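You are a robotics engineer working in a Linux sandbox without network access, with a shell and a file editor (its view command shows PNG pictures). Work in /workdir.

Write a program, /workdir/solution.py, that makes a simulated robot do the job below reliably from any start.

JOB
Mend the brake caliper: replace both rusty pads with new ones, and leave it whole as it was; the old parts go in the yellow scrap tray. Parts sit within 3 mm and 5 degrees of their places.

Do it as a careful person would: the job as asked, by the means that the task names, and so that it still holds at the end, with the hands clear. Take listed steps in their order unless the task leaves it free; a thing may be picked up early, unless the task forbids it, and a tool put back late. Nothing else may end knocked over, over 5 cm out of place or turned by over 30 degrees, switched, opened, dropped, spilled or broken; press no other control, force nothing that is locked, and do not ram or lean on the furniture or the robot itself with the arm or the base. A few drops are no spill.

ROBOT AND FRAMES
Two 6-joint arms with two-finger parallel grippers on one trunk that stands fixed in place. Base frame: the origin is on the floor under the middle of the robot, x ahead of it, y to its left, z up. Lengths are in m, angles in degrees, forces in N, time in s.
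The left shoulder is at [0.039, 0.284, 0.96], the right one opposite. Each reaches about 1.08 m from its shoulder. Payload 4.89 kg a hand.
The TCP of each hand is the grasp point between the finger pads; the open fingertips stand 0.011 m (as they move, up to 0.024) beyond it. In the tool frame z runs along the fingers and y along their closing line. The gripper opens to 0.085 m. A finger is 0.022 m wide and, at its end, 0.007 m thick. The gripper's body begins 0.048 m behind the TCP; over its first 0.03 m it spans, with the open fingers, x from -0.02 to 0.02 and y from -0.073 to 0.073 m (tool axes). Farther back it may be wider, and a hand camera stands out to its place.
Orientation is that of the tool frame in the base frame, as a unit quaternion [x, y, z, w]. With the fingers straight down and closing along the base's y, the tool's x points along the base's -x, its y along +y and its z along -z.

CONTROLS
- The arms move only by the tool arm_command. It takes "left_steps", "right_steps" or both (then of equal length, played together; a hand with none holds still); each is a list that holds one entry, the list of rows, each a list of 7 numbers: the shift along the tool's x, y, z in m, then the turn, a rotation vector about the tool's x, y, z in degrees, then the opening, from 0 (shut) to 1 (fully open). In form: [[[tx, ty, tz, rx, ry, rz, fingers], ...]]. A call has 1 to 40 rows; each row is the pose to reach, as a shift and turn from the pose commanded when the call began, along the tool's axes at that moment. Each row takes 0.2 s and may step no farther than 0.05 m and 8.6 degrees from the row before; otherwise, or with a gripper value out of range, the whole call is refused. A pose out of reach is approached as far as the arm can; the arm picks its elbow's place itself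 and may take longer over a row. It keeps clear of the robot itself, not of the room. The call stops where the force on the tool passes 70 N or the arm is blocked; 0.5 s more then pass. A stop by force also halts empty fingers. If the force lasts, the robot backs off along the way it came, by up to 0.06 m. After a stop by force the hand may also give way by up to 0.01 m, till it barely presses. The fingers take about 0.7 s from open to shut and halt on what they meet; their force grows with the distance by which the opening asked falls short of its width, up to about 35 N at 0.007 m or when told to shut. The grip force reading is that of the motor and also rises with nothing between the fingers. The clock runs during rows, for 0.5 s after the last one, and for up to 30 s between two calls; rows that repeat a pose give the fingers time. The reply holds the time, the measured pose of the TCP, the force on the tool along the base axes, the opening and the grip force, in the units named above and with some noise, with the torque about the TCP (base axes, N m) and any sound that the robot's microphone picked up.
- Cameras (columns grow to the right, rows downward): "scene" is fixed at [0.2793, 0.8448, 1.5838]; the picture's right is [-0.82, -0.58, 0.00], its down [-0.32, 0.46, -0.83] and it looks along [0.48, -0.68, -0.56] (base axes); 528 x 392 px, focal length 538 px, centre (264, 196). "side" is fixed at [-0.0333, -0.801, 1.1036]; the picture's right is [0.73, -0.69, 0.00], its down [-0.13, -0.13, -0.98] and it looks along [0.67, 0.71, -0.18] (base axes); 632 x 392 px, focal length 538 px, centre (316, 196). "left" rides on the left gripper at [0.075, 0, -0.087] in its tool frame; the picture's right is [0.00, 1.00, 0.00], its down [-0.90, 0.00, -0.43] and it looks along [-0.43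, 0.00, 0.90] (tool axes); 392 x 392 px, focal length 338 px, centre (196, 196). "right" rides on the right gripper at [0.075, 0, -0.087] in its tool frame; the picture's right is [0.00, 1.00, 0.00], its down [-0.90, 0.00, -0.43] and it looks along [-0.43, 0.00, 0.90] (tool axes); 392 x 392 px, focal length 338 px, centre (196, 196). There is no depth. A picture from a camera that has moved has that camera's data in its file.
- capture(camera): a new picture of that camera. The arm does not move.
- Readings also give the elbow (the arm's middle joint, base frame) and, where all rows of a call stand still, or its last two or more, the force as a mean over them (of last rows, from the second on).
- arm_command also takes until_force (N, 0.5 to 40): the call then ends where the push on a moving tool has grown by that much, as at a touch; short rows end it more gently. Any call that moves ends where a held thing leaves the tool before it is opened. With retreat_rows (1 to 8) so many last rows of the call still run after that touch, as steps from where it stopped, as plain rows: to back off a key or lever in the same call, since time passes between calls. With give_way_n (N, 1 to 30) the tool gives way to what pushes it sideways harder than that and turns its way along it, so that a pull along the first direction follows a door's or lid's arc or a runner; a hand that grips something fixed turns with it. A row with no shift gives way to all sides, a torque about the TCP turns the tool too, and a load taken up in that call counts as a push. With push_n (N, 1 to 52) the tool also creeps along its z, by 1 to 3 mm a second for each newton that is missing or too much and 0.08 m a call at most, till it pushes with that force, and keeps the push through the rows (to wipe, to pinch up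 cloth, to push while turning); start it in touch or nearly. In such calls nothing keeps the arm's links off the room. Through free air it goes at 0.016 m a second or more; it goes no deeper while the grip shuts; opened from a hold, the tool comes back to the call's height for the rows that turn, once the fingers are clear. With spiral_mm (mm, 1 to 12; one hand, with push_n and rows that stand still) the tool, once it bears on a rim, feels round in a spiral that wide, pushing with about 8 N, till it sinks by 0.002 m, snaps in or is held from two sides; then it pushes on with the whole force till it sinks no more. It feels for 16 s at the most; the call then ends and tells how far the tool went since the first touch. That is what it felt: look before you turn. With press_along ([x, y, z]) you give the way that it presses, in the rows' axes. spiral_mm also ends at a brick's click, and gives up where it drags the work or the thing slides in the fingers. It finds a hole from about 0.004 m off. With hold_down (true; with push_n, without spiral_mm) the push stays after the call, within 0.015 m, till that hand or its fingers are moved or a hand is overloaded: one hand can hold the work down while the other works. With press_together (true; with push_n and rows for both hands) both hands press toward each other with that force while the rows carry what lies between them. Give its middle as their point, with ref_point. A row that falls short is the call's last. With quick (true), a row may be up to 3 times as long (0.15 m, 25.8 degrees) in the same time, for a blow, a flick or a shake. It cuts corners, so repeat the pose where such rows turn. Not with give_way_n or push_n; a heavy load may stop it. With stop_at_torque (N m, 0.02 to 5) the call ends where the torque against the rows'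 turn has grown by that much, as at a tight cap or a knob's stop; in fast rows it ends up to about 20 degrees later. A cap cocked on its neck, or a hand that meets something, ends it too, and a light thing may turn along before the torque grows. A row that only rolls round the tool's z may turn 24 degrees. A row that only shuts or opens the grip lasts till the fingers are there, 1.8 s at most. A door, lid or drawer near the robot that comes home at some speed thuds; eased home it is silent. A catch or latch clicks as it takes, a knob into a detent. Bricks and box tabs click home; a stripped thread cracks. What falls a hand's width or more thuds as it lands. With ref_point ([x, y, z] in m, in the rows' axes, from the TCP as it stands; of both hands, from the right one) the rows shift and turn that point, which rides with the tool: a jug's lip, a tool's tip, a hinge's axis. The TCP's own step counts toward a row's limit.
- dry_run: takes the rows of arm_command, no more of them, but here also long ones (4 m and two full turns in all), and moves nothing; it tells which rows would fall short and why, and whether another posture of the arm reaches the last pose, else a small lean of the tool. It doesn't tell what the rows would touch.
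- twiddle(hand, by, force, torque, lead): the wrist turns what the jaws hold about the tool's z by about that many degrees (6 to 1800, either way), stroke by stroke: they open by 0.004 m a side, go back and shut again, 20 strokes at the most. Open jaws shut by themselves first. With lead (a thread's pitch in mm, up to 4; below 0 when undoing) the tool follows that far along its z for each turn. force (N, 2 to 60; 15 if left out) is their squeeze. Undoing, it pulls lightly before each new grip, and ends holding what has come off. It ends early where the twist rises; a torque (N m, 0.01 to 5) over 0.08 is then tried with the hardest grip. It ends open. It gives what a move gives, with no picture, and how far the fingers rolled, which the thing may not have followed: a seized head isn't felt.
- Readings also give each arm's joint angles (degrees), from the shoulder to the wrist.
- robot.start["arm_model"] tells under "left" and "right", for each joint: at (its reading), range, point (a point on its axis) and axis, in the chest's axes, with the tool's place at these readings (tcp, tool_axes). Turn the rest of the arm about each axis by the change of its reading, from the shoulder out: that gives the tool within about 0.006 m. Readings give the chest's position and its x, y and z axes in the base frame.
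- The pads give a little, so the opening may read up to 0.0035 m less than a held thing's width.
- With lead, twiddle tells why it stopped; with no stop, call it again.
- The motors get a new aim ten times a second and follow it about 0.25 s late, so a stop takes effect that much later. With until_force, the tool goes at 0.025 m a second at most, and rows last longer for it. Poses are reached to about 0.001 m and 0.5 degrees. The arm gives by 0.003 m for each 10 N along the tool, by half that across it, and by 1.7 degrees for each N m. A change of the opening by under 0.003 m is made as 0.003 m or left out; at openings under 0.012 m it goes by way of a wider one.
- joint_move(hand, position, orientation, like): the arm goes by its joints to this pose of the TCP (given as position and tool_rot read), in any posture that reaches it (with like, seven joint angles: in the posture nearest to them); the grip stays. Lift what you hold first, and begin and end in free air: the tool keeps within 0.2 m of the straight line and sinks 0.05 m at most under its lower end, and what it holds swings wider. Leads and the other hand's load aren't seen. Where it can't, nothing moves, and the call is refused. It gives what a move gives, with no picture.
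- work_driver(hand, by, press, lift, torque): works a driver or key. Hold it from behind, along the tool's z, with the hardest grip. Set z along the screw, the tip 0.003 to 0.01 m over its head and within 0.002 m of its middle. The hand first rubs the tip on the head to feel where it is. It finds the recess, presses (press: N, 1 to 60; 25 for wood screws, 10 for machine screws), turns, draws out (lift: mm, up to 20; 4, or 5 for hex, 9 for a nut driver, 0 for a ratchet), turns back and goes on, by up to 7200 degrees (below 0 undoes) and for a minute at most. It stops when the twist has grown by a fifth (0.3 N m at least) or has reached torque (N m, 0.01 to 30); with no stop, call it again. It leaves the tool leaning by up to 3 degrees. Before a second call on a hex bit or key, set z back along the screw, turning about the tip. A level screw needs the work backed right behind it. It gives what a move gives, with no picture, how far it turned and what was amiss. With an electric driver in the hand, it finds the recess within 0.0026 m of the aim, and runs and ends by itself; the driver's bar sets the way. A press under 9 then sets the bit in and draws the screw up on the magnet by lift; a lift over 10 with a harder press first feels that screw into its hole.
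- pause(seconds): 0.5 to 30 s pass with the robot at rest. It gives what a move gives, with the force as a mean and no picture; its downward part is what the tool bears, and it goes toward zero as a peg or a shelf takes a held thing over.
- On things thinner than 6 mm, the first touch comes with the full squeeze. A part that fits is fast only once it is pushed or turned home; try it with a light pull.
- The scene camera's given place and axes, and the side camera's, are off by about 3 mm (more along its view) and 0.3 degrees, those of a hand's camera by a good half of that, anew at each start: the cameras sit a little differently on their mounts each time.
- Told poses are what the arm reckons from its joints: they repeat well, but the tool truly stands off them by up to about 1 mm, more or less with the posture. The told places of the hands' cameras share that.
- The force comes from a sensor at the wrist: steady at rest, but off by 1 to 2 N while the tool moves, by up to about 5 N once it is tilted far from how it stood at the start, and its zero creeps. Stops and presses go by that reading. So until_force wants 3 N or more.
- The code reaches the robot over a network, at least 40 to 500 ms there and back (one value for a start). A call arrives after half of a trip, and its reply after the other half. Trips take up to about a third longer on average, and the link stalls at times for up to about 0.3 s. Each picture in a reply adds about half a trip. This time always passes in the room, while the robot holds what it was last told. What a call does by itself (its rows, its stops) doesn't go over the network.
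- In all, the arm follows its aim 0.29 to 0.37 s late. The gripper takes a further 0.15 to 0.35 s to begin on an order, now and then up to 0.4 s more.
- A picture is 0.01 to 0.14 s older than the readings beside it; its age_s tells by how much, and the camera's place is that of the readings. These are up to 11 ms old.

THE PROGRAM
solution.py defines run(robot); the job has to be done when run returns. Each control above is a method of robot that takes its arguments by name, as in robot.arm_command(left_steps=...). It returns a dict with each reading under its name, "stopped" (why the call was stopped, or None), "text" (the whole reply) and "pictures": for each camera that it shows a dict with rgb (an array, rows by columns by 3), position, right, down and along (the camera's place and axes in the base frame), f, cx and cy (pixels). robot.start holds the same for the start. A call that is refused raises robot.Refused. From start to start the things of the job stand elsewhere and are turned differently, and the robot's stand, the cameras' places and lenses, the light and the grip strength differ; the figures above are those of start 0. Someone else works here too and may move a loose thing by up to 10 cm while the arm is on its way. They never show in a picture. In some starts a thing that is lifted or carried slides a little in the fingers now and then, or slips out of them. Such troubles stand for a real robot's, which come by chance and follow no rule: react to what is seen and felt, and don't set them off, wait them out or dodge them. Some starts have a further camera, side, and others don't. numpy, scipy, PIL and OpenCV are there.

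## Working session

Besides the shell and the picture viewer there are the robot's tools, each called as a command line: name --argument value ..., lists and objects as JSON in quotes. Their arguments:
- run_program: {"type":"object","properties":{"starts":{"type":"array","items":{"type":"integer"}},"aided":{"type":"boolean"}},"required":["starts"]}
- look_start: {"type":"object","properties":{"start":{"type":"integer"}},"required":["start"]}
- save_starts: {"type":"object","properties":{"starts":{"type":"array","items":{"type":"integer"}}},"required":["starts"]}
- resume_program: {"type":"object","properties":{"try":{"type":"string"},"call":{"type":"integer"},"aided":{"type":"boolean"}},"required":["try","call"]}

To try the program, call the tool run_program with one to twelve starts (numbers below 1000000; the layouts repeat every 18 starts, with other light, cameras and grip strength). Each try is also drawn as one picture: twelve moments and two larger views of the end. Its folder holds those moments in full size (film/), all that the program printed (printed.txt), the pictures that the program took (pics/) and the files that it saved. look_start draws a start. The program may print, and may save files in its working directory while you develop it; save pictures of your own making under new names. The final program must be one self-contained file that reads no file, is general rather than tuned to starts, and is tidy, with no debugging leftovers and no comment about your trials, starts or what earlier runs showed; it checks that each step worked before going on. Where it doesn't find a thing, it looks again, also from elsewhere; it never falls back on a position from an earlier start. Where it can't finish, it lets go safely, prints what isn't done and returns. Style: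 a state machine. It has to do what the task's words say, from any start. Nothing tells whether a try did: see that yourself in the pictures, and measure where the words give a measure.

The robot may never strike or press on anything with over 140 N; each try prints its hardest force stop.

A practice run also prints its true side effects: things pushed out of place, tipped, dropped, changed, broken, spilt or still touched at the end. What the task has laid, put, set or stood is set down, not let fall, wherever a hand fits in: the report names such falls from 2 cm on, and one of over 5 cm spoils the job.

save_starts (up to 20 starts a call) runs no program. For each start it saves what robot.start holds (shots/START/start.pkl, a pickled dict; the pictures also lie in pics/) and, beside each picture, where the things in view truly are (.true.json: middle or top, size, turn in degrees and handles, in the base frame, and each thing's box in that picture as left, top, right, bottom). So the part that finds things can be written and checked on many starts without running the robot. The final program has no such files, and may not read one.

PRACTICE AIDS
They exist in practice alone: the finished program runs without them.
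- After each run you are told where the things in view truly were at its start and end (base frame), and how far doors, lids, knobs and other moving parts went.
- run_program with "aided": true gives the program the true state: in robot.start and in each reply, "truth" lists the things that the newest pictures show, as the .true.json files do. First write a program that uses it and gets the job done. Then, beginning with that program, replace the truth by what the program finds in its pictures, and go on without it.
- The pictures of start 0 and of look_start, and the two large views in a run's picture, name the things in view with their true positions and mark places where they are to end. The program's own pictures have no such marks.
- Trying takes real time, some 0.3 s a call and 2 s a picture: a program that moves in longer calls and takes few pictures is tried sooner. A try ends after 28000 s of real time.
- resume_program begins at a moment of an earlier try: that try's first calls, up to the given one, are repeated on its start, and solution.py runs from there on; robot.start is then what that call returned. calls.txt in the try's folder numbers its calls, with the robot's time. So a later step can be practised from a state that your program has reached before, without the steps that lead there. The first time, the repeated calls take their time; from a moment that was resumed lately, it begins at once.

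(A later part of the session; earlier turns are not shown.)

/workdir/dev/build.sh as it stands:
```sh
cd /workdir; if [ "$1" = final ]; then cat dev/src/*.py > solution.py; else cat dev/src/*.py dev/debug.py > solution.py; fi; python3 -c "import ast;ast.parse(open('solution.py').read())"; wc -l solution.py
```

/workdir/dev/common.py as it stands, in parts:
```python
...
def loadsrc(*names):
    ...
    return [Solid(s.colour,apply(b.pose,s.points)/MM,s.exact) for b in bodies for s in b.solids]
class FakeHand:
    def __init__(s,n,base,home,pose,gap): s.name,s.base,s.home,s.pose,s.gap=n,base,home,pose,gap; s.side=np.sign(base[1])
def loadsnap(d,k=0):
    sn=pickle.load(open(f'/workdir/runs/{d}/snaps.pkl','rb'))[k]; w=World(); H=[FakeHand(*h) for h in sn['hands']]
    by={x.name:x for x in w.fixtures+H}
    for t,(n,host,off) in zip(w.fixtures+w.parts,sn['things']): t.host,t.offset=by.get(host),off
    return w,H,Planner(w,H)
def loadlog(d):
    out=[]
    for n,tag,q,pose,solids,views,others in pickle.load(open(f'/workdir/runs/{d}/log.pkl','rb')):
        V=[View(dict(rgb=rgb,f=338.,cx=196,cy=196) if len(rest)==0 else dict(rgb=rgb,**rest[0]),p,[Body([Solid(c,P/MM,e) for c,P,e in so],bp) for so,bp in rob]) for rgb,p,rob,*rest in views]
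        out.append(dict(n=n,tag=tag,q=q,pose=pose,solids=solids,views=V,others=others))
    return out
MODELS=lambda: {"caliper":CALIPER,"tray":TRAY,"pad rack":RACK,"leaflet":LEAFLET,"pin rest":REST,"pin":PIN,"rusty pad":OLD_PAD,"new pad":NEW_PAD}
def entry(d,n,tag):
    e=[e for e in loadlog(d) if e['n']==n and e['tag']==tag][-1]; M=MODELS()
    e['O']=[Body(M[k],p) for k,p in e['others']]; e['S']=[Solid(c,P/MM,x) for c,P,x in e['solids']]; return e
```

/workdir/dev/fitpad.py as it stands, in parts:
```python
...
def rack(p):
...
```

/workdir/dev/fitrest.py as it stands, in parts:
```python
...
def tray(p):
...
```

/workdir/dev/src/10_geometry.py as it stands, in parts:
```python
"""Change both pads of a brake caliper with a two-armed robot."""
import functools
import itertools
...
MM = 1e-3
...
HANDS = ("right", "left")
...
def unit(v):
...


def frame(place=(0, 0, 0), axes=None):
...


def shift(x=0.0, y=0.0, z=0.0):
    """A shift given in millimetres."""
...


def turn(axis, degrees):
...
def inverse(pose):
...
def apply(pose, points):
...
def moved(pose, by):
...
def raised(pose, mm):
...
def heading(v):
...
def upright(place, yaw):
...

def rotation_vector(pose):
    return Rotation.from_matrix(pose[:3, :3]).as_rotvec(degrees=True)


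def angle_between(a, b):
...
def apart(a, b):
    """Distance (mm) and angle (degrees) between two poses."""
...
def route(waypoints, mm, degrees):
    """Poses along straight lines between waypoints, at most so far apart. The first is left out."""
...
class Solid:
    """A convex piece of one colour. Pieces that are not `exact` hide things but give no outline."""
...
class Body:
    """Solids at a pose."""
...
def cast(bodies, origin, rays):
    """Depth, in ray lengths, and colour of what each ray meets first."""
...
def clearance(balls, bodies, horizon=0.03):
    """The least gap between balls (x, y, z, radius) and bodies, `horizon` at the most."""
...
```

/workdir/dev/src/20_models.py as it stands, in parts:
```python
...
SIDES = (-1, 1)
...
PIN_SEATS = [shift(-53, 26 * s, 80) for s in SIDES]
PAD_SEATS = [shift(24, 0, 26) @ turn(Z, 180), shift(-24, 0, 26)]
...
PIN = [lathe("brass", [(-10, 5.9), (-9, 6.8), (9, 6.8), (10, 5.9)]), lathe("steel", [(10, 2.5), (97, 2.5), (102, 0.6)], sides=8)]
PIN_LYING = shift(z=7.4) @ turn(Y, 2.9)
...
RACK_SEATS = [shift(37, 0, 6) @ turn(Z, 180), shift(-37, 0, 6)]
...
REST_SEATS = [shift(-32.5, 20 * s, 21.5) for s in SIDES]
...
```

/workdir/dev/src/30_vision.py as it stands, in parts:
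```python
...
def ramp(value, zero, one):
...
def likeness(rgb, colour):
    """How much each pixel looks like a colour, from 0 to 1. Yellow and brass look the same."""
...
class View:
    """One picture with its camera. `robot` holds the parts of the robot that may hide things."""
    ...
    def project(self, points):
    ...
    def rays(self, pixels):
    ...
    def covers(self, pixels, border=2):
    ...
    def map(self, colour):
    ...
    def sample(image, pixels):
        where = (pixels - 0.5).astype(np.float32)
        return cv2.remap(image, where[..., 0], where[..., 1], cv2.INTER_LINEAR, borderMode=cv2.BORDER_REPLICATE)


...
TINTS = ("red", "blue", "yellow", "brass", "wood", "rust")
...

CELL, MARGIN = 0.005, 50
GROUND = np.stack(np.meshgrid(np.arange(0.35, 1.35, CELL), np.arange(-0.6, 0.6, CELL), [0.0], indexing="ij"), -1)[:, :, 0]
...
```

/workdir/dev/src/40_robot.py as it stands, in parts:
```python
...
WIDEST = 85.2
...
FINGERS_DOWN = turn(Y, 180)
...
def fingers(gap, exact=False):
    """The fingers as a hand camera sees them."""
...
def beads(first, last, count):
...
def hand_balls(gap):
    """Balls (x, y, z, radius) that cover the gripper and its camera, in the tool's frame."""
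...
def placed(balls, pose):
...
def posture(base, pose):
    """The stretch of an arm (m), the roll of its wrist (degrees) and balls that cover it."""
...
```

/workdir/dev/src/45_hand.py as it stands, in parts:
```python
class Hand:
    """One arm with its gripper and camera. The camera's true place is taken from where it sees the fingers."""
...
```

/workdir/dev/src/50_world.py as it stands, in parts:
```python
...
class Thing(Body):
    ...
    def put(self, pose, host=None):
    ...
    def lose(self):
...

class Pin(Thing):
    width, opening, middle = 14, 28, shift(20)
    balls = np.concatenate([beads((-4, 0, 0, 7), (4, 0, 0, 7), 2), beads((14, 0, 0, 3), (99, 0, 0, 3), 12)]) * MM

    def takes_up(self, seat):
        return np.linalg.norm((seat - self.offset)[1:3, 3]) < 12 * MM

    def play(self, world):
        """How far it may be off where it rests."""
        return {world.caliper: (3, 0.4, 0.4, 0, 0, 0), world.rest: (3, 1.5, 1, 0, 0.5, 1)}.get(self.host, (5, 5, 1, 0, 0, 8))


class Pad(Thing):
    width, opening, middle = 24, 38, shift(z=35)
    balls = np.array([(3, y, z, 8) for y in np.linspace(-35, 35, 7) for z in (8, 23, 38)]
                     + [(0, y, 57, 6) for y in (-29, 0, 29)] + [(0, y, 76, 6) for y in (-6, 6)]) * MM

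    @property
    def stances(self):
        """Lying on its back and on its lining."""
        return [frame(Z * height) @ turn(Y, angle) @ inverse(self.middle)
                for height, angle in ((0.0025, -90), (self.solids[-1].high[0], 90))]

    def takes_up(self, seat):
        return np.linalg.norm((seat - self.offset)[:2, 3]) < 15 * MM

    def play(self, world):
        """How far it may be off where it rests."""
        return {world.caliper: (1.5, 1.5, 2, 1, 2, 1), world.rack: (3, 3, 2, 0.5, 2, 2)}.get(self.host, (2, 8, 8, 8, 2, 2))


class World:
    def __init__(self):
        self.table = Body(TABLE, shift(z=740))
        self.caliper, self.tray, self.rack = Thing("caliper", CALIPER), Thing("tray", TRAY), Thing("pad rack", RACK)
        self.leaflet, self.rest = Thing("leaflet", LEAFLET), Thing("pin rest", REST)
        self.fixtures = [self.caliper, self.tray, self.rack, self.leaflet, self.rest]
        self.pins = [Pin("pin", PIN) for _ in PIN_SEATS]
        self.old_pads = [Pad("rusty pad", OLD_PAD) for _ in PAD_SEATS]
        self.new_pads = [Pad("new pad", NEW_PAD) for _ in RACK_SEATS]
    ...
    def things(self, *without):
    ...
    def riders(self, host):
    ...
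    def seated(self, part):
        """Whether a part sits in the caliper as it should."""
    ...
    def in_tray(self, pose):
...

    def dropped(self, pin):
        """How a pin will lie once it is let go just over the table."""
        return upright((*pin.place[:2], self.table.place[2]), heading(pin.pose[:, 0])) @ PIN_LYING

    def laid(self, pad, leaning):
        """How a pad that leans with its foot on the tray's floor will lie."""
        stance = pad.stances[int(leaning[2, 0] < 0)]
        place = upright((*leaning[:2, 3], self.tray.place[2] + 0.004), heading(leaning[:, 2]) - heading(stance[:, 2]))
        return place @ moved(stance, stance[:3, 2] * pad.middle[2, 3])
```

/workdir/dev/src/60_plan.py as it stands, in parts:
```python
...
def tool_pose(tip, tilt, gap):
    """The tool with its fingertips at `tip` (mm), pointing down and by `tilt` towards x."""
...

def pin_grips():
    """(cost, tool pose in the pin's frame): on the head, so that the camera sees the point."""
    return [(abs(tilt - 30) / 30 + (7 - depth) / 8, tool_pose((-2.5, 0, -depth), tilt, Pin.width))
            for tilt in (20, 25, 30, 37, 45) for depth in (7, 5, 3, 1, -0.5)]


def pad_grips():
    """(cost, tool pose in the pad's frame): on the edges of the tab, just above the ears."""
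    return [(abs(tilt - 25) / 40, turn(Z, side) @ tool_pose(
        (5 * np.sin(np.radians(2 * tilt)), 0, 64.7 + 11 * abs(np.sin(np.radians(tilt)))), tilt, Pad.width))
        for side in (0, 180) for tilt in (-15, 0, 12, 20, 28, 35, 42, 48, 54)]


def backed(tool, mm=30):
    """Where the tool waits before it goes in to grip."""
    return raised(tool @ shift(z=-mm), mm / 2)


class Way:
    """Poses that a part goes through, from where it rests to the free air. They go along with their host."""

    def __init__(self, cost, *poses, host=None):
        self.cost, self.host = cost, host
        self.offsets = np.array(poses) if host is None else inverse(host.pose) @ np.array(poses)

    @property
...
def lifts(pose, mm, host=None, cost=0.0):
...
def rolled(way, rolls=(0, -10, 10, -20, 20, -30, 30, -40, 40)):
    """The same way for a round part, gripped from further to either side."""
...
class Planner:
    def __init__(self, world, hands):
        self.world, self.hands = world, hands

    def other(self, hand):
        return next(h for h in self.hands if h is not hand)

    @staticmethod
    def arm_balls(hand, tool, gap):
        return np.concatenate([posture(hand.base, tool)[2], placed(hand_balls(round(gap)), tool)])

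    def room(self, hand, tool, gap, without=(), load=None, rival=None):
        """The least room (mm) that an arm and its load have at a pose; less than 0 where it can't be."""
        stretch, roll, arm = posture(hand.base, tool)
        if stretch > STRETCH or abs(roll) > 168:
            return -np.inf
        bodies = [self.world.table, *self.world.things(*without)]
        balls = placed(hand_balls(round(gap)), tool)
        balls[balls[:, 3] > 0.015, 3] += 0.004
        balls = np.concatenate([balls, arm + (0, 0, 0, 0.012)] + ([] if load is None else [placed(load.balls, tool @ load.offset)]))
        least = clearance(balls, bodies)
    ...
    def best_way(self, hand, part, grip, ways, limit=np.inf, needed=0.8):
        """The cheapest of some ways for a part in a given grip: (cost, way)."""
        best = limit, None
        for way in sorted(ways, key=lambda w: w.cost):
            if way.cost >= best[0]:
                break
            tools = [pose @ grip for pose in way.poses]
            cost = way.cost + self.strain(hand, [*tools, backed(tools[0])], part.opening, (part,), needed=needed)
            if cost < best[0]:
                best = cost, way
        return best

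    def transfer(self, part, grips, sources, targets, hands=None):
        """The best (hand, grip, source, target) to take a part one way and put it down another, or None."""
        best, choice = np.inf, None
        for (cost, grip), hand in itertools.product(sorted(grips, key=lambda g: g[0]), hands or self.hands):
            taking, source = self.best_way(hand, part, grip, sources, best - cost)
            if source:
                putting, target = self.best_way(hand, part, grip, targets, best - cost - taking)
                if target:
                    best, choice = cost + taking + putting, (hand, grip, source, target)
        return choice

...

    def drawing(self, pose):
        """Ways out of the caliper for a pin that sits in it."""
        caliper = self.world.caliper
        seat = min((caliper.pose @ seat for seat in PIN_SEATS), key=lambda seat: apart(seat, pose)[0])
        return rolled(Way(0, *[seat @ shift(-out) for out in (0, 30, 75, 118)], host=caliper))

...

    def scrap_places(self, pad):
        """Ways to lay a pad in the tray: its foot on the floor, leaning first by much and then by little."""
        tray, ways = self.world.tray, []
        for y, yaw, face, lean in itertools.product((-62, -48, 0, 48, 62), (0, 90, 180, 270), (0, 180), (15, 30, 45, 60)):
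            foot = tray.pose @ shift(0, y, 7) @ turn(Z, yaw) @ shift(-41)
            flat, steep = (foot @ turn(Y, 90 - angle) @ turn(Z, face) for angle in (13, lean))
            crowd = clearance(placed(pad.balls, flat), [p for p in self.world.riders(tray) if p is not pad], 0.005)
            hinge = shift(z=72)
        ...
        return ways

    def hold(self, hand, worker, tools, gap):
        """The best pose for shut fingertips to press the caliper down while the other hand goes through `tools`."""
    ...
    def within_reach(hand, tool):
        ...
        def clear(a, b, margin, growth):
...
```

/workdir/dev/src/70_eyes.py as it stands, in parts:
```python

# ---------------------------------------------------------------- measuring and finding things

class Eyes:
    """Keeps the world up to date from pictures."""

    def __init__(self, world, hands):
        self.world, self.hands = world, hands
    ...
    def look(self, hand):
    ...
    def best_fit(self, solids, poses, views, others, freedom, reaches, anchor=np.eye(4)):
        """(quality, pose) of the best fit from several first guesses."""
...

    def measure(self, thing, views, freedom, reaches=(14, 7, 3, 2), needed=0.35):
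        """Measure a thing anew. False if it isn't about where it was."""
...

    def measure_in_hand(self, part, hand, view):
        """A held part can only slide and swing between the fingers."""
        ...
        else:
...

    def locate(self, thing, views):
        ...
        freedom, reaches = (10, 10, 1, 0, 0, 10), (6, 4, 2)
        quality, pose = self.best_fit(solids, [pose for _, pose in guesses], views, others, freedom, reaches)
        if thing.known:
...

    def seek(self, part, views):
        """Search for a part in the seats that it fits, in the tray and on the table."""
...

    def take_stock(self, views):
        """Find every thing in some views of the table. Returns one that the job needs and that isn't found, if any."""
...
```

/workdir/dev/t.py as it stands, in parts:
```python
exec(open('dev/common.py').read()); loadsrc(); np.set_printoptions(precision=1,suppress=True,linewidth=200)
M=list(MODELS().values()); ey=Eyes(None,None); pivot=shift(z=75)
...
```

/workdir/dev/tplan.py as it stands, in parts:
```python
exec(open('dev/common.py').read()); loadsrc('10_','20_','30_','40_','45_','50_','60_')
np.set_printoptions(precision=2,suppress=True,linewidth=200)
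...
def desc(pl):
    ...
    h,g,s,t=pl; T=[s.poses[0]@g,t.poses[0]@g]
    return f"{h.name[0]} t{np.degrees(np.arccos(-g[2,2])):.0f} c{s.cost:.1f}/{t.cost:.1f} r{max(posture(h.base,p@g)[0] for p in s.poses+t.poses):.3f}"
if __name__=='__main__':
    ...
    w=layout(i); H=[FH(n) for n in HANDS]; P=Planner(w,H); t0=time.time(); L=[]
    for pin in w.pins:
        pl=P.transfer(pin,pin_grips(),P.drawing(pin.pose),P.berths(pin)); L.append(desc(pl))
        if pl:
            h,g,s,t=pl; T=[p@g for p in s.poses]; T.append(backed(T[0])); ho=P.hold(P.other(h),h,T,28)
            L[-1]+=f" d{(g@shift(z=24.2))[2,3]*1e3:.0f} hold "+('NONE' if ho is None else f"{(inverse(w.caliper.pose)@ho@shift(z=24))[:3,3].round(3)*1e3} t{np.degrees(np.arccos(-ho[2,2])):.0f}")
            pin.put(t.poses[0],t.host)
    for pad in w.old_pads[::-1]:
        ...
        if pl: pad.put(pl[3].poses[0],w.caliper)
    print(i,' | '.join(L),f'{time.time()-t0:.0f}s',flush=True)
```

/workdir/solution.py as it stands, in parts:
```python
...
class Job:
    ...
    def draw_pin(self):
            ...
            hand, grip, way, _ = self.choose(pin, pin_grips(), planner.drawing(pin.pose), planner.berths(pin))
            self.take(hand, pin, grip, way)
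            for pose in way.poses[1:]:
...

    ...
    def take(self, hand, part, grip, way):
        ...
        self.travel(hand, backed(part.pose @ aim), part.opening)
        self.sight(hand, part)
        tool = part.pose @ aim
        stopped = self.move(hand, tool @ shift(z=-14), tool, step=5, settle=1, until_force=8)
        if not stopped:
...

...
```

View /workdir/dev/v.png

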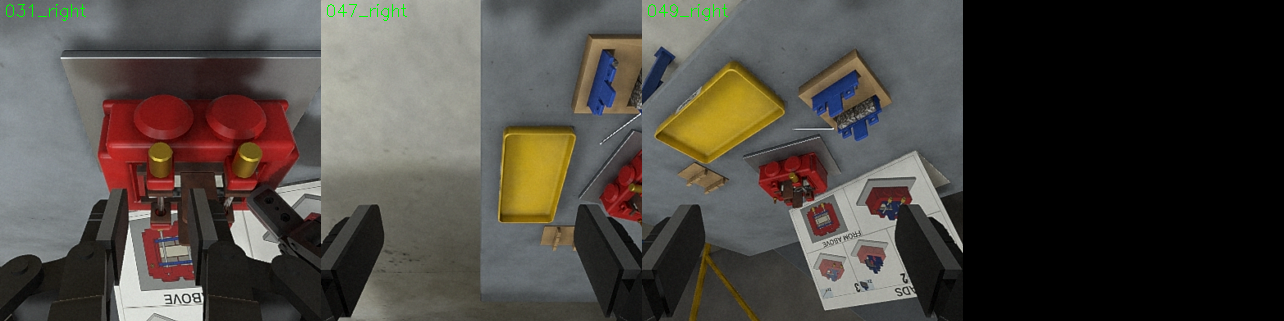

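```bash
cd /workdir && cp -r dev/src dev/src_v1 && python3 - <<'EOF'
# ---------------- geometry / vision
s=open('dev/src/10_geometry.py').read()
s=s.replace("import functools","import contextlib\nimport functools")
s=s.replace('''def rotation_vector(pose):''','''def levelled(pose):
    """A pose rolled about its x till its y is level."""
    across = unit(np.cross(Z, pose[:3, 0]))
    return frame(pose[:3, 3], np.column_stack([pose[:3, 0], across, np.cross(pose[:3, 0], across)]))


def rotation_vector(pose):''')
open('dev/src/10_geometry.py','w').write(s)

s=open('dev/src/30_vision.py').read()
s=s.replace('''        where = (pixels - 0.5).astype(np.float32)
''','''        where = (pixels - 0.5).clip(-9, 9999).astype(np.float32)
''')
a=s.index("CELL, MARGIN"); body=s[:a]
open('dev/src/30_vision.py','w').write(body.rstrip()+"\n")
open('dev/src/35_search.py','w').write('''

# ---------------------------------------------------------------- searching the table

CELL, MARGIN = 0.005, 50
GROUND = np.stack(np.meshgrid(np.arange(0.35, 1.35, CELL), np.arange(-0.6, 0.6, CELL), [0.0], indexing="ij"), -1)[:, :, 0]
LOOKALIKES = {"brass": ("yellow", "wood"), "rust": ("red", "wood"), "wood": ("yellow", "brass")}

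# Stations along a pin (mm), and how far to either side of each the background shows.
SHAFT_STATIONS, HEAD_STATIONS = np.array([20, 30, 40, 50, 60, 70, 80, 92]), np.array([-6, 0, 6, -16, 17])
SHAFT_ACROSS, HEAD_ACROSS = np.array([-6.5, 6.5, -1.4, 0, 1.4]), np.array([-11, 11, -4, 4])
# Points of a pad (mm): on its rim, on its face, and just beside it.
PAD_RIM, PAD_FACE, PAD_BESIDE = (np.array([(x, y * s, z) for s in SIDES for y, z in points]) * MM for x, points in (
    (0, ((7, 52), (7, 65), (8, 78), (31, 49), (21, 59), (31, 60), (40, 8), (40, 25), (40, 42))),
    (3, ((10, 8), (28, 8), (10, 34), (28, 34))),
    (0, ((12, -6), (36, -6), (49, 4), (49, 24), (49, 44), (41, 55), (32, 69), (19, 70), (18, 82), (5, 88)))))


def spread(points, count):
    """Some of the points, far from each other."""
    chosen = [0]
    distance = np.full(len(points), np.inf)
    while len(chosen) < min(count, len(points)):
        distance = np.minimum(distance, np.linalg.norm(points - points[chosen[-1]], axis=1))
        chosen.append(distance.argmax())
    return points[chosen]


def scattered(poses, count, freedom, pivot, random):
    """So many poses around each of some poses, off by about `freedom` (mm, degrees) along and about their own axes."""
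    steps = random.normal(size=(len(poses) * count, 6)) * freedom
    changes = np.tile(np.eye(4), (len(steps), 1, 1))
    changes[:, :3, :3], changes[:, :3, 3] = Rotation.from_rotvec(steps[:, 3:], degrees=True).as_matrix(), steps[:, :3] * MM
    return np.repeat(poses @ pivot, count, axis=0) @ changes @ inverse(pivot)


def climb(score, poses, freedom, pivot, keep=60):
    """Improve the best of some poses by ever smaller random steps. Returns scores and poses, the best first."""
    random = np.random.default_rng(0)
    scores = np.concatenate([score(poses[k:k + 20000]) for k in range(0, len(poses), 20000)])
    best = np.argsort(-scores)[:keep]
    scores, poses = scores[best], poses[best]
    for size in np.geomspace(1, 0.1, 12):
        trials = scattered(poses, 50, size * np.asarray(freedom), pivot, random)
        results = score(trials)
        winners = results.reshape(-1, 50).argmax(1) + 50 * np.arange(len(poses))
        better = results[winners] > scores
        scores[better], poses[better] = results[winners[better]], trials[winners[better]]
    order = np.argsort(-scores)
    return scores[order], poses[order]


class Evidence:
    """Where, above the table, several views agree on something that no known thing accounts for."""

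    def __init__(self, views, known):
        self.views, self.layers, self.scenery = views, {}, {}
        for view in views:
            pixels = np.stack(np.meshgrid(*[np.arange(1.5, n, 3) for n in view.size]), -1)
            depth, colour = cast([*known, *view.robot], view.origin, view.rays(pixels.reshape(-1, 2)))
            self.scenery[view] = np.minimum(depth, 9).astype(np.float32).reshape(pixels.shape[:2]), colour.reshape(pixels.shape[:2])

    @functools.cache
    def explained(self, view, colours):
        return cv2.dilate(np.isin(self.scenery[view][1], colours).astype(np.float32), np.ones((3, 3)))

    def in_sight(self, view, points, colours):
        """The pixels of some points, and how far each is neither hidden nor in front of a known thing of some colours."""
        pixels = view.project(points)
        open_to_view = view.sample(self.scenery[view][0], pixels / 3) > (points - view.origin) @ view.pose[:3, 2] - 0.01
        return pixels, view.covers(pixels) * open_to_view * (1 - view.sample(self.explained(view, colours), pixels / 3))

    def layer(self, colour, height):
        key = colour, round(height / CELL)
        if key not in self.layers:
            votes, voters = 0.0, 0.4
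            for view in self.views:
                pixels, seen = self.in_sight(view, GROUND + Z * key[1] * CELL, (colour, *LOOKALIKES.get(colour, ())))
                votes, voters = votes + seen * view.sample(view.map(colour), pixels), voters + seen
            self.layers[key] = np.pad((votes / voters).astype(np.float32), MARGIN)
        return self.layers[key]

    def peaks(self, colour, heights, size, count):
        """The places where a patch of a colour, about `size` m across, is likeliest."""
        volume = np.array([cv2.GaussianBlur(self.layer(colour, height), (0, 0), size / CELL / 4)[MARGIN:-MARGIN, MARGIN:-MARGIN]
                           for height in heights])
        points = GROUND + Z * np.reshape(heights, (-1, 1, 1, 1))
        found = []
        for _ in range(count):
            found.append(points.reshape(-1, 3)[volume.argmax()])
            volume[np.linalg.norm(points - found[-1], axis=-1) < size / 2] = 0
        return found

    def candidates(self, body, yaws, count):
        """The likeliest poses for a body, given as it stands at x = y = 0, once it is turned and shifted."""
        probes = []
        for tint in sorted({s.colour for s in body.solids} & set(TINTS)):
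            solids = [s for s in body.solids if s.colour == tint]
            points = np.concatenate([s.centre + 0.8 * (s.points - s.centre) for s in solids])
            points = spread(apply(body.pose, points), 24)
            middle = points.mean(0)
            around = spread(points, 8) - middle
            around = middle + around + unit(around * (1, 1, 0)) * 0.025
            probes += [(tint, p, 1 / len(points)) for p in points] + [(tint, p, -0.4 / len(around)) for p in around]
        rows, columns = GROUND.shape[:2]
        scores = np.zeros((len(yaws), rows, columns), np.float32)
        for score, yaw in zip(scores, yaws):
            spin = turn(Z, yaw)[:2, :2]
            for tint, point, weight in probes:
                i, j = MARGIN + np.rint(spin @ point[:2] / CELL).astype(int)
                score += weight * self.layer(tint, point[2])[i:i + rows, j:j + columns]
        found = []
        for _ in range(count):
            k, i, j = np.unravel_index(scores.argmax(), scores.shape)
            found.append(upright(GROUND[i, j], yaws[k]) @ body.pose)
            alike = np.abs((np.asarray(yaws) - yaws[k] + 180) % 360 - 180) < 35
            scores[alike, max(0, i - 5):i + 6, max(0, j - 5):j + 6] = -1
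        return found

    def pin_score(self, poses):
        """How well each pose fits a brass stub and a thin line that both stand out from what is beside them."""
        heads, axes = poses[:, None, :3, 3], poses[:, None, :3, 0]
        sums, weights = np.zeros((2, len(poses))), np.zeros((2, len(poses)))
        for view in self.views:
            sideways = unit(np.cross(axes, heads - view.origin))
            for k, (stations, across) in enumerate(((HEAD_STATIONS, HEAD_ACROSS), (SHAFT_STATIONS, SHAFT_ACROSS))):
                centres = heads + axes * stations[:, None] * MM
                seen = self.in_sight(view, centres, ("brass", "steel"))[1]
                pixels = view.project(centres[:, :, None] + sideways[:, :, None] * across[:, None] * MM)
                colours = view.sample(view.rgb, pixels.reshape(len(poses), -1, 2)).reshape(*pixels.shape[:3], 3)
                beside, on = colours[:, :, :2], colours[:, :, 2:]
                contrast = np.abs(on[:, :, None] - beside[:, :, :, None]).max(-1).min(2) / (beside.mean((2, 3))[..., None] + 30)
                if k:
                    value = np.tanh(6 * contrast.mean(2))
                else:
                    value = (np.tanh(6 * contrast) * likeness(on, "brass")).mean(2) * np.where(np.abs(stations) < 10, 1, -0.6)
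                sums[k] += (value * seen).sum(1)
                weights[k] += seen.sum(1) if k else seen[:, :3].sum(1)
        head, shaft = sums / (weights + np.array([[1.5], [4]]))
        return head * shaft

    def pad_score(self, poses, colour):
        """How well each pose puts a pad's colour where it shows, and not on its lining or beside it."""
        probes = np.concatenate([PAD_RIM, PAD_FACE, PAD_BESIDE])
        points = (poses[:, :3, :3] @ probes.T + poses[:, :3, 3:]).transpose(0, 2, 1)
        total, weight = 0.0, len(PAD_RIM) / 2
        for view in self.views:
            pixels, seen = self.in_sight(view, points, (colour,))
            facing = (poses[:, :3, 0] * unit(view.origin - poses[:, :3, 3])).sum(1)
            rim, face, beside = (part.sum(1) for part in np.split(
                seen * view.sample(view.map(colour), pixels), np.cumsum([len(PAD_RIM), len(PAD_FACE)]), axis=1))
            total += rim + face * (1 - 2 * ramp(facing, 0, 0.4)) * (facing > 0) - beside * ramp(np.abs(facing), 0, 0.4)
            weight += seen[:, :len(PAD_RIM)].sum(1)
        return total / weight
''')

# ---------------- world
s=open('dev/src/50_world.py').read()
a=s.index("class Pin(Thing)"); b=s.index("class World")
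s=s[:a]+'''class Pin(Thing):
    width, opening, middle, stances = 14, 28, shift(20), [PIN_LYING]
    balls = np.concatenate([beads((-4, 0, 0, 7), (4, 0, 0, 7), 2), beads((14, 0, 0, 3), (99, 0, 0, 3), 12)]) * MM

    def takes_up(self, seat):
        return np.linalg.norm((seat - self.offset)[1:3, 3]) < 12 * MM

    def play(self, world):
        """How far it may be off where it rests."""
        return {world.caliper: (3, 0.4, 0.4, 0, 0, 0), world.rest: (3, 1.5, 1, 0, 0.5, 1),
                world.table: (4, 4, 0, 0, 0, 4)}.get(self.host, (3, 3, 0.3, 0, 0.3, 2))


class Pad(Thing):
    width, opening, middle = 24, 38, shift(z=35)
    balls = np.array([(3, y, z, 8) for y in np.linspace(-35, 35, 7) for z in (8, 23, 38)]
                     + [(0, y, 57, 6) for y in (-29, 0, 29)] + [(0, y, 76, 6) for y in (-6, 6)]) * MM

    @property
    def stances(self):
        """Lying on its back and on its lining."""
        return [frame(Z * height) @ turn(Y, angle) @ inverse(self.middle)
                for height, angle in ((0.0024, -90), (self.solids[-1].high[0], 90))]

    def takes_up(self, seat):
        return np.linalg.norm((seat - self.offset)[:2, 3]) < 15 * MM

    def play(self, world):
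        """How far it may be off where it rests."""
        return {world.caliper: (1.5, 1.5, 2, 1, 2, 1), world.rack: (3, 3, 2, 0.5, 2, 2),
                world.table: (0.5, 8, 8, 8, 0.3, 0.3)}.get(self.host, (3, 8, 8, 8, 3, 3))


'''+s[b:]
a=s.index("    def dropped(self"); b=s.index("    def laid(self")
s=s[:a]+'''    def flat(self, part, pose):
        """The nearest pose in which a part lies flat on the table."""
        stance = max(part.stances, key=lambda stance: stance[2, :3] @ pose[2, :3])
        level = np.abs(stance[2, :3]).argmin()
        lying = turn(Z, heading(pose[:, level]) - heading(stance[:, level])) @ stance
        by = (pose @ part.middle - lying @ part.middle)[:3, 3]
        return moved(lying, (*by[:2], self.table.place[2]))

    def come_to_rest(self, part, pose):
        """Note a part that is in no seat: it lies flat on the table, in the tray, or on something else."""
        distance, angle = apart(self.flat(part, pose) @ part.middle, pose @ part.middle)
        if self.in_tray(pose @ part.middle):
            part.put(pose, self.tray)
        elif distance < 5 and angle < 6:
            part.put(self.flat(part, pose), self.table)
        else:
            part.put(pose)

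'''+s[b:]
open('dev/src/50_world.py','w').write(s)

# ---------------- planner
s=open('dev/src/60_plan.py').read()
a=s.index("def pin_grips"); b=s.index("def backed")
s=s[:a]+'''def pin_grip(tilt, along, depth):
    return tool_pose((along, 0, -depth), tilt, Pin.width)


def edge_grip(tilt, depth):
    """On the edges of a pad's tab, just clear of its ears, with the fingertips `depth` mm past the plate's middle."""
    tool = tool_pose((0, 0, 0), tilt, Pad.width)
    rim = np.concatenate([beads(a, b, 30) for a, b in itertools.combinations(apply(tool, fingers(Pad.width)[0].points), 2)]) / MM
    along = depth - rim[:, 0].max()
    return shift(along, 0, 65 - rim[rim[:, 0] + along > -3.5, 2].min()) @ tool


# (cost, tool pose in the part's frame). Firm grips put a part into the caliper; rough ones get it up from anywhere.
FIRM_GRIPS = {
    Pin: [(abs(tilt - 30) / 30 + (7 - depth) / 4, pin_grip(tilt, along, depth))
          for tilt in (20, 25, 30, 37, 45) for along, depth in ((-2.5, 7), (-2.5, 5), (2, 3), (2, 1.5), (2, 0))],
    Pad: [(abs(tilt - 25) / 40, turn(Z, side) @ tool_pose(
        (5 * np.sin(np.radians(2 * tilt)), 0, 64.7 + 11 * abs(np.sin(np.radians(tilt)))), tilt, Pad.width))
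        for side in (0, 180) for tilt in (-15, 0, 12, 20, 28, 35, 42, 48, 54)]}
ROUGH_GRIPS = {
    Pin: [(1 + abs(tilt) / 60 + (7 - depth) / 4, pin_grip(tilt, 1, depth) @ turn(Z, spin))
          for tilt in (0, -15, 15, -30, 30, -45, 45) for depth in (6, 3, 1, -0.5) for spin in (0, 180)],
    Pad: [(1 + abs(tilt - 80) / 40 + (11 - depth) / 8, turn(Z, side) @ edge_grip(tilt, depth) @ turn(Z, spin))
          for side in (0, 180) for tilt in (50, 62, 75, 90, 105, 118, 130) for depth in (10.5, 5, 1.2) for spin in (0, 180)]}


def fingertip_push(grip):
    """The tool as in a grip on a pin, but with the front of its shut fingertips against the end of the head."""
    points = apply(grip, fingers(0)[0].points)
    front = points[points[:, 0].argmax()]
    return moved(grip, (PIN[0].low[0] - front[0], 0, MM - front[2]))


'''+s[b:]
s=s.replace('''    def __init__(self, cost, *poses, host=None):
        self.cost, self.host = cost, host
''','''    def __init__(self, cost, *poses, host=None):
        self.cost, self.host = cost, host
        self.leads_on = lambda: True
''')
s=s.replace('''            if cost < best[0]:
                best = cost, way''','''            if cost < best[0] and way.leads_on():
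                best = cost, way''')
s=s.replace('''    def transfer(self, part, grips, sources, targets, hands=None):''','''    def transfer(self, part, grips, sources, targets, hands=None, needed=0.8):''')
s=s.replace("self.best_way(hand, part, grip, sources, best - cost)","self.best_way(hand, part, grip, sources, best - cost, needed)")
a=s.index("    def drawing(self"); b=s.index("    def scrap_places")
s=s[:a]+'''    def ways_up(self, part, pose):
        """Ways to lift a part from where it rests."""
        way = lifts(pose, 75 if part.host is self.world.caliper and isinstance(part, Pad) else 35)
        return rolled(way, (0, -12, 12, -25, 25)) if isinstance(part, Pin) else [way]

    def drawing(self, pose):
        """Ways out of the caliper for a pin that sits in it."""
        caliper = self.world.caliper
        seat = min((caliper.pose @ seat for seat in PIN_SEATS), key=lambda seat: apart(seat, pose)[0])
        return rolled(Way(0, *[seat @ shift(-out) for out in (0, 30, 75, 118)], host=caliper))

    def pin_seats(self, pin):
        """Ways for a pin from a good view of the caliper nearly into it."""
        caliper = self.world.caliper
        return [way for seat in self.world.free(caliper, PIN_SEATS, pin) for way in rolled(Way(
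            0, *[seat @ shift(-out, 0, up) for out, up in ((12, 0), (60, 0), (108, 0), (108, 40), (35, 50))], host=caliper))]

    def pad_seats(self, pad):
        caliper = self.world.caliper
        return [lifts(seat, 75, caliper, k / 2) for k, seat in enumerate(self.world.free(caliper, PAD_SEATS, pad))]

    def stands(self, part):
        """Ways onto the free seats of the pin rest or the pad rack."""
        world = self.world
        if isinstance(part, Pin):
            return [w for seat in world.free(world.rest, REST_SEATS, part) for w in rolled(lifts(seat, 70, world.rest), (0, -12, 12))]
        return [lifts(seat, 50, world.rack) for seat in world.free(world.rack, RACK_SEATS, part) if part in world.new_pads]

    def leads_on(self, part, pose):
        """Whether a part that lies on the table at a pose can be taken on from there."""
        if isinstance(part, Pin):
            return self.transfer(part, FIRM_GRIPS[Pin], [lifts(pose, 35)], self.pin_seats(part))
        onward = self.stands(part) if part in self.world.new_pads else self.scrap_places(part)
        return self.transfer(part, ROUGH_GRIPS[Pad], [lifts(pose, 35)], onward)

    def berths(self, part):
        """Where a part can be set aside: on its stand, or on the table amid the things that stand on it."""
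        world, others = self.world, self.world.things(part)
        ground = ConvexHull(np.concatenate([apply(t.pose, s.points)[:, :2] for t in others if t in world.fixtures for s in t.solids]))
        stances = part.stances
        if isinstance(part, Pad):
            stances = [max(stances, key=lambda stance: stance[2, :3] @ part.pose[2, :3])]
        ways = self.stands(part)
        for yaw, stance in itertools.product(range(0, 360, 30), stances):
            free = []
            for x, y in itertools.product(*[np.arange(a, b, 0.03) for a, b in zip(ground.min_bound, ground.max_bound)]):
                pose = upright((x, y, world.table.place[2]), yaw) @ stance
                balls = placed(part.balls, pose)
                if (balls[:, :2] @ ground.equations[:, :2].T + ground.equations[:, 2]).max() < -0.005 and clearance(balls, others) > 0.02:
                    free.append(pose)
            if free:
                for place in spread(np.array(free)[:, :3, 3], 12):
                    pose = frame(place, free[0][:3, :3])
                    leads_on = functools.cache(functools.partial(self.leads_on, part, pose))
                    for drop in (0.5, 3, 6):
                        ways.append(lifts(raised(pose, drop), 60, None, 3 + 5 * np.linalg.norm(place - world.caliper.place) + drop / 20))
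                        ways[-1].leads_on = leads_on
        return ways

'''+s[b:]
s=s.replace('''    @staticmethod
    def arm_balls(hand, tool, gap):
        return np.concatenate([posture(hand.base, tool)[2], placed(hand_balls(round(gap)), tool)])
''','''    def arm_balls(self, hand, tool, gap):
        loads = [placed(load.balls, tool @ load.offset) for load in self.world.riders(hand)]
        return np.concatenate([posture(hand.base, tool)[2], placed(hand_balls(round(gap)), tool), *loads])
''')
open('dev/src/60_plan.py','w').write(s)

# ---------------- eyes
s=open('dev/src/70_eyes.py').read()
a=s.index("    def measure(self"); b=s.index("    def measure_in_hand")
s=s[:a]+'''    def measure(self, thing, view):
        """Measure a thing anew from close by. False if it isn't about where it was."""
        world, others = self.world, self.around(thing)
        freedom, guesses = (STANDING if thing in world.fixtures else thing.play(world)), [thing.pose]
        if isinstance(thing, Pin) and thing.host not in (world.caliper, world.rest):
            seeds = scattered(thing.pose[None], 3000, freedom, thing.middle, np.random.default_rng(0))
            scores, poses = climb(Evidence([view], others).pin_score, seeds, np.divide(freedom, 3), thing.middle, 6)
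            quality, pose = 2 * scores[0], poses[0]
        else:
            if isinstance(thing, Pin) and thing.host is world.caliper:
                guesses += [thing.pose @ shift(world.standing_out(thing) - out) for out in range(0, 66, 6)]
            quality, pose = max((self.best_fit(thing.solids, guesses, [view], others, freedom, reaches)
                                 for reaches in ((6, 3, 2), (14, 7, 3, 2))), key=lambda result: result[0])
        if quality > 0.3:
            thing.put(pose, thing.host)
        return quality > 0.3

'''+s[b:]
s=s.replace('''# ---------------------------------------------------------------- measuring and finding things

''','''# ---------------------------------------------------------------- measuring and finding things

STANDING = (4, 4, 2, 0.4, 0.4, 3)


''')
s=s.replace("[pose for _, pose in guesses]","guesses")
a=s.index("    def seek(self"); b=s.index("    def take_stock")
s=s[:a]+'''    def stray_pin(self, pin, views):
        """(quality, pose) of a pin that lies anywhere: from its brass head, or in the tray, where that doesn't stand out."""
        world, evidence = self.world, Evidence(views, self.around(pin))
        heads = evidence.peaks("brass", world.table.place[2] + np.arange(0.005, 0.125, 0.005), 0.016, 30)
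        turns = np.array([turn(Z, yaw) @ turn(Y, dip) for yaw in range(0, 360, 3) for dip in (3, -6, 12, -16, 24, -30, 45)])
        floor = apply(world.tray.pose, np.array(list(itertools.product(range(-48, 49, 6), range(-108, 109, 6), [11.5]))) * MM)
        seeds = [np.array([frame(p) for p in places])[:, None] @ spins for places, spins in ((heads, turns), (floor, turns[::7]))]
        results = [climb(evidence.pin_score, poses.reshape(-1, 4, 4), (3, 2.5, 2.5, 0, 3, 3), np.eye(4), 40) for poses in seeds]
        scores, poses = max(results, key=lambda result: result[0][0])
        return 2 * scores[0], levelled(poses[0])

    def stray_pad(self, pad, views):
        """(quality, pose) of a pad that lies anywhere, at any angle."""
        world, others, colour = self.world, self.around(pad), pad.solids[0].colour
        evidence, random = Evidence(views, others), np.random.default_rng(0)
        places = evidence.peaks(colour, world.table.place[2] + np.arange(0.005, 0.125, 0.01), 0.06, 6)
        anyhow = scattered(np.array([frame(p) for p in places]), 6000, (15, 15, 15, 180, 180, 180), np.eye(4), random) @ inverse(pad.middle)
        flat = [pose for stance in pad.stances for pose in evidence.candidates(
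            Body(pad.solids, raised(world.table.pose, 2) @ stance), np.arange(0, 360, 12), 4)]
        guesses = []
        for seeds in (np.array(flat), anyhow):
            for pose in climb(lambda poses: evidence.pad_score(poses, colour), seeds, (5, 5, 5, 9, 9, 9), pad.middle)[1]:
                if len(guesses) < (4 if len(seeds) == len(flat) else 10) and all(sum(apart(pose, other)) > 20 for other in guesses):
                    guesses.append(pose)
        return max((self.best_fit(pad.solids, [pose], views, others, (6, 6, 6, 8, 8, 8), (5, 3, 2, 2), pad.middle)
                    for pose in guesses), key=lambda result: result[0])

    def seek(self, part, views):
        """Search for a part in the seats that it fits, and then everywhere else."""
        world, others = self.world, self.around(part)
        if isinstance(part, Pin):
            places = [(world.rest, world.free(world.rest, REST_SEATS), (4, 1, 0.5, 0, 0, 1)),
                      (world.caliper, [seat @ shift(-out) for seat in world.free(world.caliper, PIN_SEATS)
                                       for out in range(0, 90, 8)], (4, 0.5, 0.5, 0, 0, 0))]
        else:
            places = [(host, world.free(host, seats), (2, 1, 1, 0.5, 3, 1))
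                      for host, seats in ((world.rack, RACK_SEATS), (world.caliper, PAD_SEATS))]
        quality, pose, host = max(((*self.best_fit(part.solids, poses, views, others, freedom, (5, 3, 2)), host)
                                   for host, poses, freedom in places), key=lambda result: result[0])
        if quality < 0.5:
            stray, where = (self.stray_pin if isinstance(part, Pin) else self.stray_pad)(part, views)
            if stray > max(0.3, quality + 0.1) and (quality < 0.3 or apart(pose, where)[0] > 6):
                world.come_to_rest(part, where)
                return True
        if quality > 0.3:
            part.put(pose, host)
        return quality > 0.3

'''+s[b:]
open('dev/src/70_eyes.py','w').write(s)
EOF
cat > dev/src/80_job.py <<'EOF'


# ---------------------------------------------------------------- the job

# Where a hand looks from: ahead of its shoulder, inwards and up (m), turned inwards and tilted ahead (degrees).
VANTAGES = [((0.52, 0.22, 0.13, 0, 15), (0.52, 0.22, 0.13, 50, 28)),
            ((0.68, 0.12, 0.12, 25, 12), (0.62, 0.36, 0.12, 10, 22)),
            ((0.50, 0.02, 0.20, -10, 25), (0.66, 0.26, 0.16, 60, 8))]
MOST_SETBACKS, MOST_STEPS = 8, 70


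class Setback(Exception):
    """A step didn't work out. The job looks again and goes on from what it then sees."""


class Job:
    """A state machine: each state is a method that returns the next one."""

    def __init__(self, robot):
        readings = dict(robot.start)
        self.robot, self.world = robot, World()
        self.hands = [Hand(robot, readings, name) for name in HANDS]
        self.planner, self.eyes = Planner(self.world, self.hands), Eyes(self.world, self.hands)
        self.troubles = (Setback, robot.Refused)
        self.holder = None
        self.setbacks = 0

    def run(self):
        state = self.survey
        for _ in range(MOST_STEPS):
            try:
                state = state()
            except self.troubles as trouble:
                print(f"{state.__name__}: {trouble}")
                self.setbacks += 1
                state = self.survey
            if not state or self.setbacks > MOST_SETBACKS:
                break
        if state:
            self.give_up()

    def next_state(self, all_done=None):
        """The step that is due, judged by where the parts are."""
        world, held = self.world, self.held()
        pins_in = any(pin.host is world.caliper for pin in world.pins)
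        old_pads_gone = all(pad.host is world.tray for pad in world.old_pads)
        pads_done = old_pads_gone and all(map(world.seated, world.new_pads))
        if held in world.old_pads:
            return self.scrap_pad
        if held in world.new_pads:
            return self.fit_pad if old_pads_gone and not pins_in else self.set_aside
        if held:
            return self.thread_pin if pads_done else self.set_aside
        if pads_done:
            if all(map(world.seated, world.pins)):
                return all_done or self.survey
            standing_out = any(pin.host is world.caliper and not world.seated(pin) for pin in world.pins)
            return self.press_pin if standing_out else self.thread_pin
        if any(pin.host in (None, world.tray) for pin in world.pins):
            return self.gather_pin
        if pins_in and any(pad.host is world.caliper for pad in world.old_pads) or pins_in and old_pads_gone:
            return self.draw_pin
        return self.fit_pad if old_pads_gone else self.scrap_pad

    # ---- the states

    def survey(self):
        """Look over the table and find every thing anew, from more places if one is missing."""
        views = []
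        self.let_go_of_caliper()
        for turn_taken in range(len(VANTAGES)):
            for hand in self.hands:
                views += self.look_around(hand, VANTAGES[(turn_taken + self.setbacks // 3) % len(VANTAGES)])
            missing = self.eyes.take_stock(views)
            if not missing:
                return self.next_state(self.finish)
        raise Setback(f"the {missing.name} isn't to be seen")

    def draw_pin(self):
        world, planner = self.world, self.planner
        pin = next(pin for pin in world.pins if pin.host is world.caliper)
        hand, grip, way, _ = self.choose(pin, FIRM_GRIPS[Pin], planner.drawing(pin.pose), planner.berths(pin))
        self.approach(hand, pin, grip, way)
        self.take(hand, pin, grip, way)
        for pose in way.poses[1:]:
            if (pose - pin.pose)[:3, 3] @ pose[:3, 0] < 0 and self.move(hand, pose @ grip, step=5, settle=0, until_force=40):
                self.release(hand, pin, pin.pose, world.caliper)
                raise Setback("the pin doesn't come out")
        self.let_go_of_caliper()
        return self.set_aside

    def gather_pin(self):
        """Pick up a pin that has fallen into the tray or onto something."""
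        self.pick(next(pin for pin in self.world.pins if pin.host in (None, self.world.tray)), [])
        return self.set_aside

    def set_aside(self):
        world, part = self.world, self.held()
        hand = part.host
        way = self.bring(part, self.planner.berths)
        if not way:
            self.put_down(hand)
            raise Setback(f"the {part.name} has no good place as it is held")
        self.move(hand, raised(way.poses[0], -4) @ inverse(part.offset), step=4, until_force=3 if isinstance(part, Pin) else 6)
        self.release(hand, part, way.poses[0] if way.host else world.flat(part, part.pose), way.host or world.table)
        self.sight(hand, part)
        return self.next_state()

    def scrap_pad(self):
        world, places = self.world, self.planner.scrap_places
        pad = self.held() or min((pad for pad in world.old_pads[::-1] if pad.host is not world.tray),
                                 key=lambda pad: pad.host is world.caliper)
        way = (self.held() or self.pick(pad, places(pad), any_grip=True)) and self.bring(pad, places)
        if not way:
            return self.set_aside
        hand, (low, steep, _) = pad.host, way.poses
        self.move(hand, steep @ inverse(pad.offset), step=5, settle=0, until_force=5)
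        self.move(hand, low @ inverse(pad.offset), step=4, until_force=25)
        self.release(hand, pad, world.laid(pad, steep), world.tray)
        self.sight(hand, pad)
        return self.next_state()

    def fit_pad(self):
        world, seats = self.world, self.planner.pad_seats
        pad = self.held() or min((pad for pad in world.new_pads if not world.seated(pad)), key=lambda pad: pad.host is world.rack)
        way = (self.held() or self.pick(pad, seats(pad))) and self.bring(pad, seats)
        if not way:
            return self.set_aside
        hand, seat = pad.host, way.poses[0]
        for across in (0, -2, 2):
            self.move(hand, seat @ shift(across, 0, 68) @ inverse(pad.offset), step=8)
            self.move(hand, seat @ shift(across, 0, -5) @ inverse(pad.offset), step=4, until_force=7)
            if pad.place[2] - seat[2, 3] < 4 * MM:
                self.release(hand, pad, seat, world.caliper)
                self.sight(hand, pad)
                return self.next_state()
            self.move(hand, moved(hand.pose, Z * (seat[2, 3] + 0.075 - pad.place[2])), step=8)
            self.eyes.look(hand)
        raise Setback("the pad catches on its way in")

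    def thread_pin(self):
        """Guide a pin through the lugs and the pads' ears, as far as the fingers can push it."""
        world, seats = self.world, self.planner.pin_seats
        pin = self.held() or min((pin for pin in world.pins if not world.seated(pin)), key=lambda pin: pin.host is not None)
        way = (self.held() or self.pick(pin, seats(pin))) and self.bring(pin, seats)
        if not way:
            return self.set_aside
        hand = pin.host
        self.hold_caliper(hand, way.poses @ inverse(pin.offset))
        nearly_home, _, before, above, _ = way.poses
        self.move(hand, *np.array([above, above, before]) @ inverse(pin.offset), step=12, until_force=10)
        for dip in (0, 2.5, -2.5, 5, -5):
            grip = turn(Y, -dip) @ inverse(pin.offset)
            self.move(hand, before @ grip, step=8)
            self.move(hand, before @ shift(56) @ grip, step=4, settle=0, until_force=7)
            if world.standing_out(pin) < 60:
                self.move(hand, nearly_home @ grip, step=4, settle=0, until_force=30)
                self.release(hand, pin, nearly_home @ shift(12 - world.standing_out(pin)), world.caliper)
                return self.press_pin
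            self.move(hand, before @ grip, step=8, settle=0)
        raise Setback("the pin doesn't find its hole")

    def press_pin(self):
        """Press a pin home with the shut fingertips."""
        world, planner = self.world, self.planner
        pin = next(pin for pin in world.pins if pin.host is world.caliper and not world.seated(pin))
        pin.put(levelled(pin.pose), world.caliper)
        ways = planner.drawing(pin.pose)
        hand, grip, way, _ = self.choose(pin, FIRM_GRIPS[Pin], ways, ways, self.holder and [planner.other(self.holder)])
        self.approach(hand, pin, grip, way)
        seat, push = way.poses[0], fingertip_push(grip)
        start = seat @ shift(-world.standing_out(pin) - 10) @ push
        self.move(hand, raised(start, 35), step=12, opening=0)
        if self.move(hand, start, step=5, settle=1, until_force=8):
            self.move(hand, raised(start, 35), step=12)
            raise Setback("the fingertips missed the pin")
        self.move(hand, seat @ shift(7 + self.setbacks) @ push, step=3, until_force=38)
        self.move(hand, seat @ shift(-8) @ push, backed(seat @ shift(-8) @ grip, 36), step=12)
        self.sight(hand, pin)
        self.let_go_of_caliper()
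        if not world.seated(pin):
            raise Setback("the pin doesn't go home")
        return self.next_state()

    def finish(self):
        for hand in self.hands:
            self.park(hand)
        print("Both pads are changed.")

    def give_up(self):
        world = self.world
        with contextlib.suppress(*self.troubles):
            self.let_go_of_caliper()
            if self.held():
                self.set_aside()
        for hand, step in itertools.product(self.hands, (self.put_down, self.park)):
            with contextlib.suppress(*self.troubles):
                step(hand)
        print(f"Not done: {sum(pad.host is not world.tray for pad in world.old_pads)} rusty pad(s) not in the tray,",
              f"{sum(not world.seated(pad) for pad in world.new_pads)} new pad(s) not fitted,",
              f"{sum(not (world.caliper.known and world.seated(pin)) for pin in world.pins)} pin(s) not home.")

    # ---- steps that the states share

    def held(self):
        return next((part for part in self.world.parts if part.host in self.hands), None)

    def choose(self, part, grips, sources, targets, hands=None):
        for needed in (0.8, -1.0, -2.5):
            choice = self.planner.transfer(part, grips, sources, targets, hands, needed)
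            if choice:
                return choice
        raise Setback(f"no hand can take the {part.name} to its place")

    def move(self, hand, *waypoints, **options):
        """Move a hand and notice if its load slips out. Tells why the robot stopped, if it did."""
        stopped, load = hand.move(*waypoints, **options), self.world.load(hand)
        if load and hand.gap < 3:
            load.lose()
            raise Setback(f"the {load.name} slipped out of the fingers")
        return stopped

    def travel(self, hand, goal, opening=None):
        """Go through free air. On the last stretch, down among the things, feel for obstacles."""
        load, gap = self.world.load(hand), hand.gap if opening is None else opening
        path = self.planner.path(hand, goal, gap)
        if not path:
            raise Setback("no clear path")
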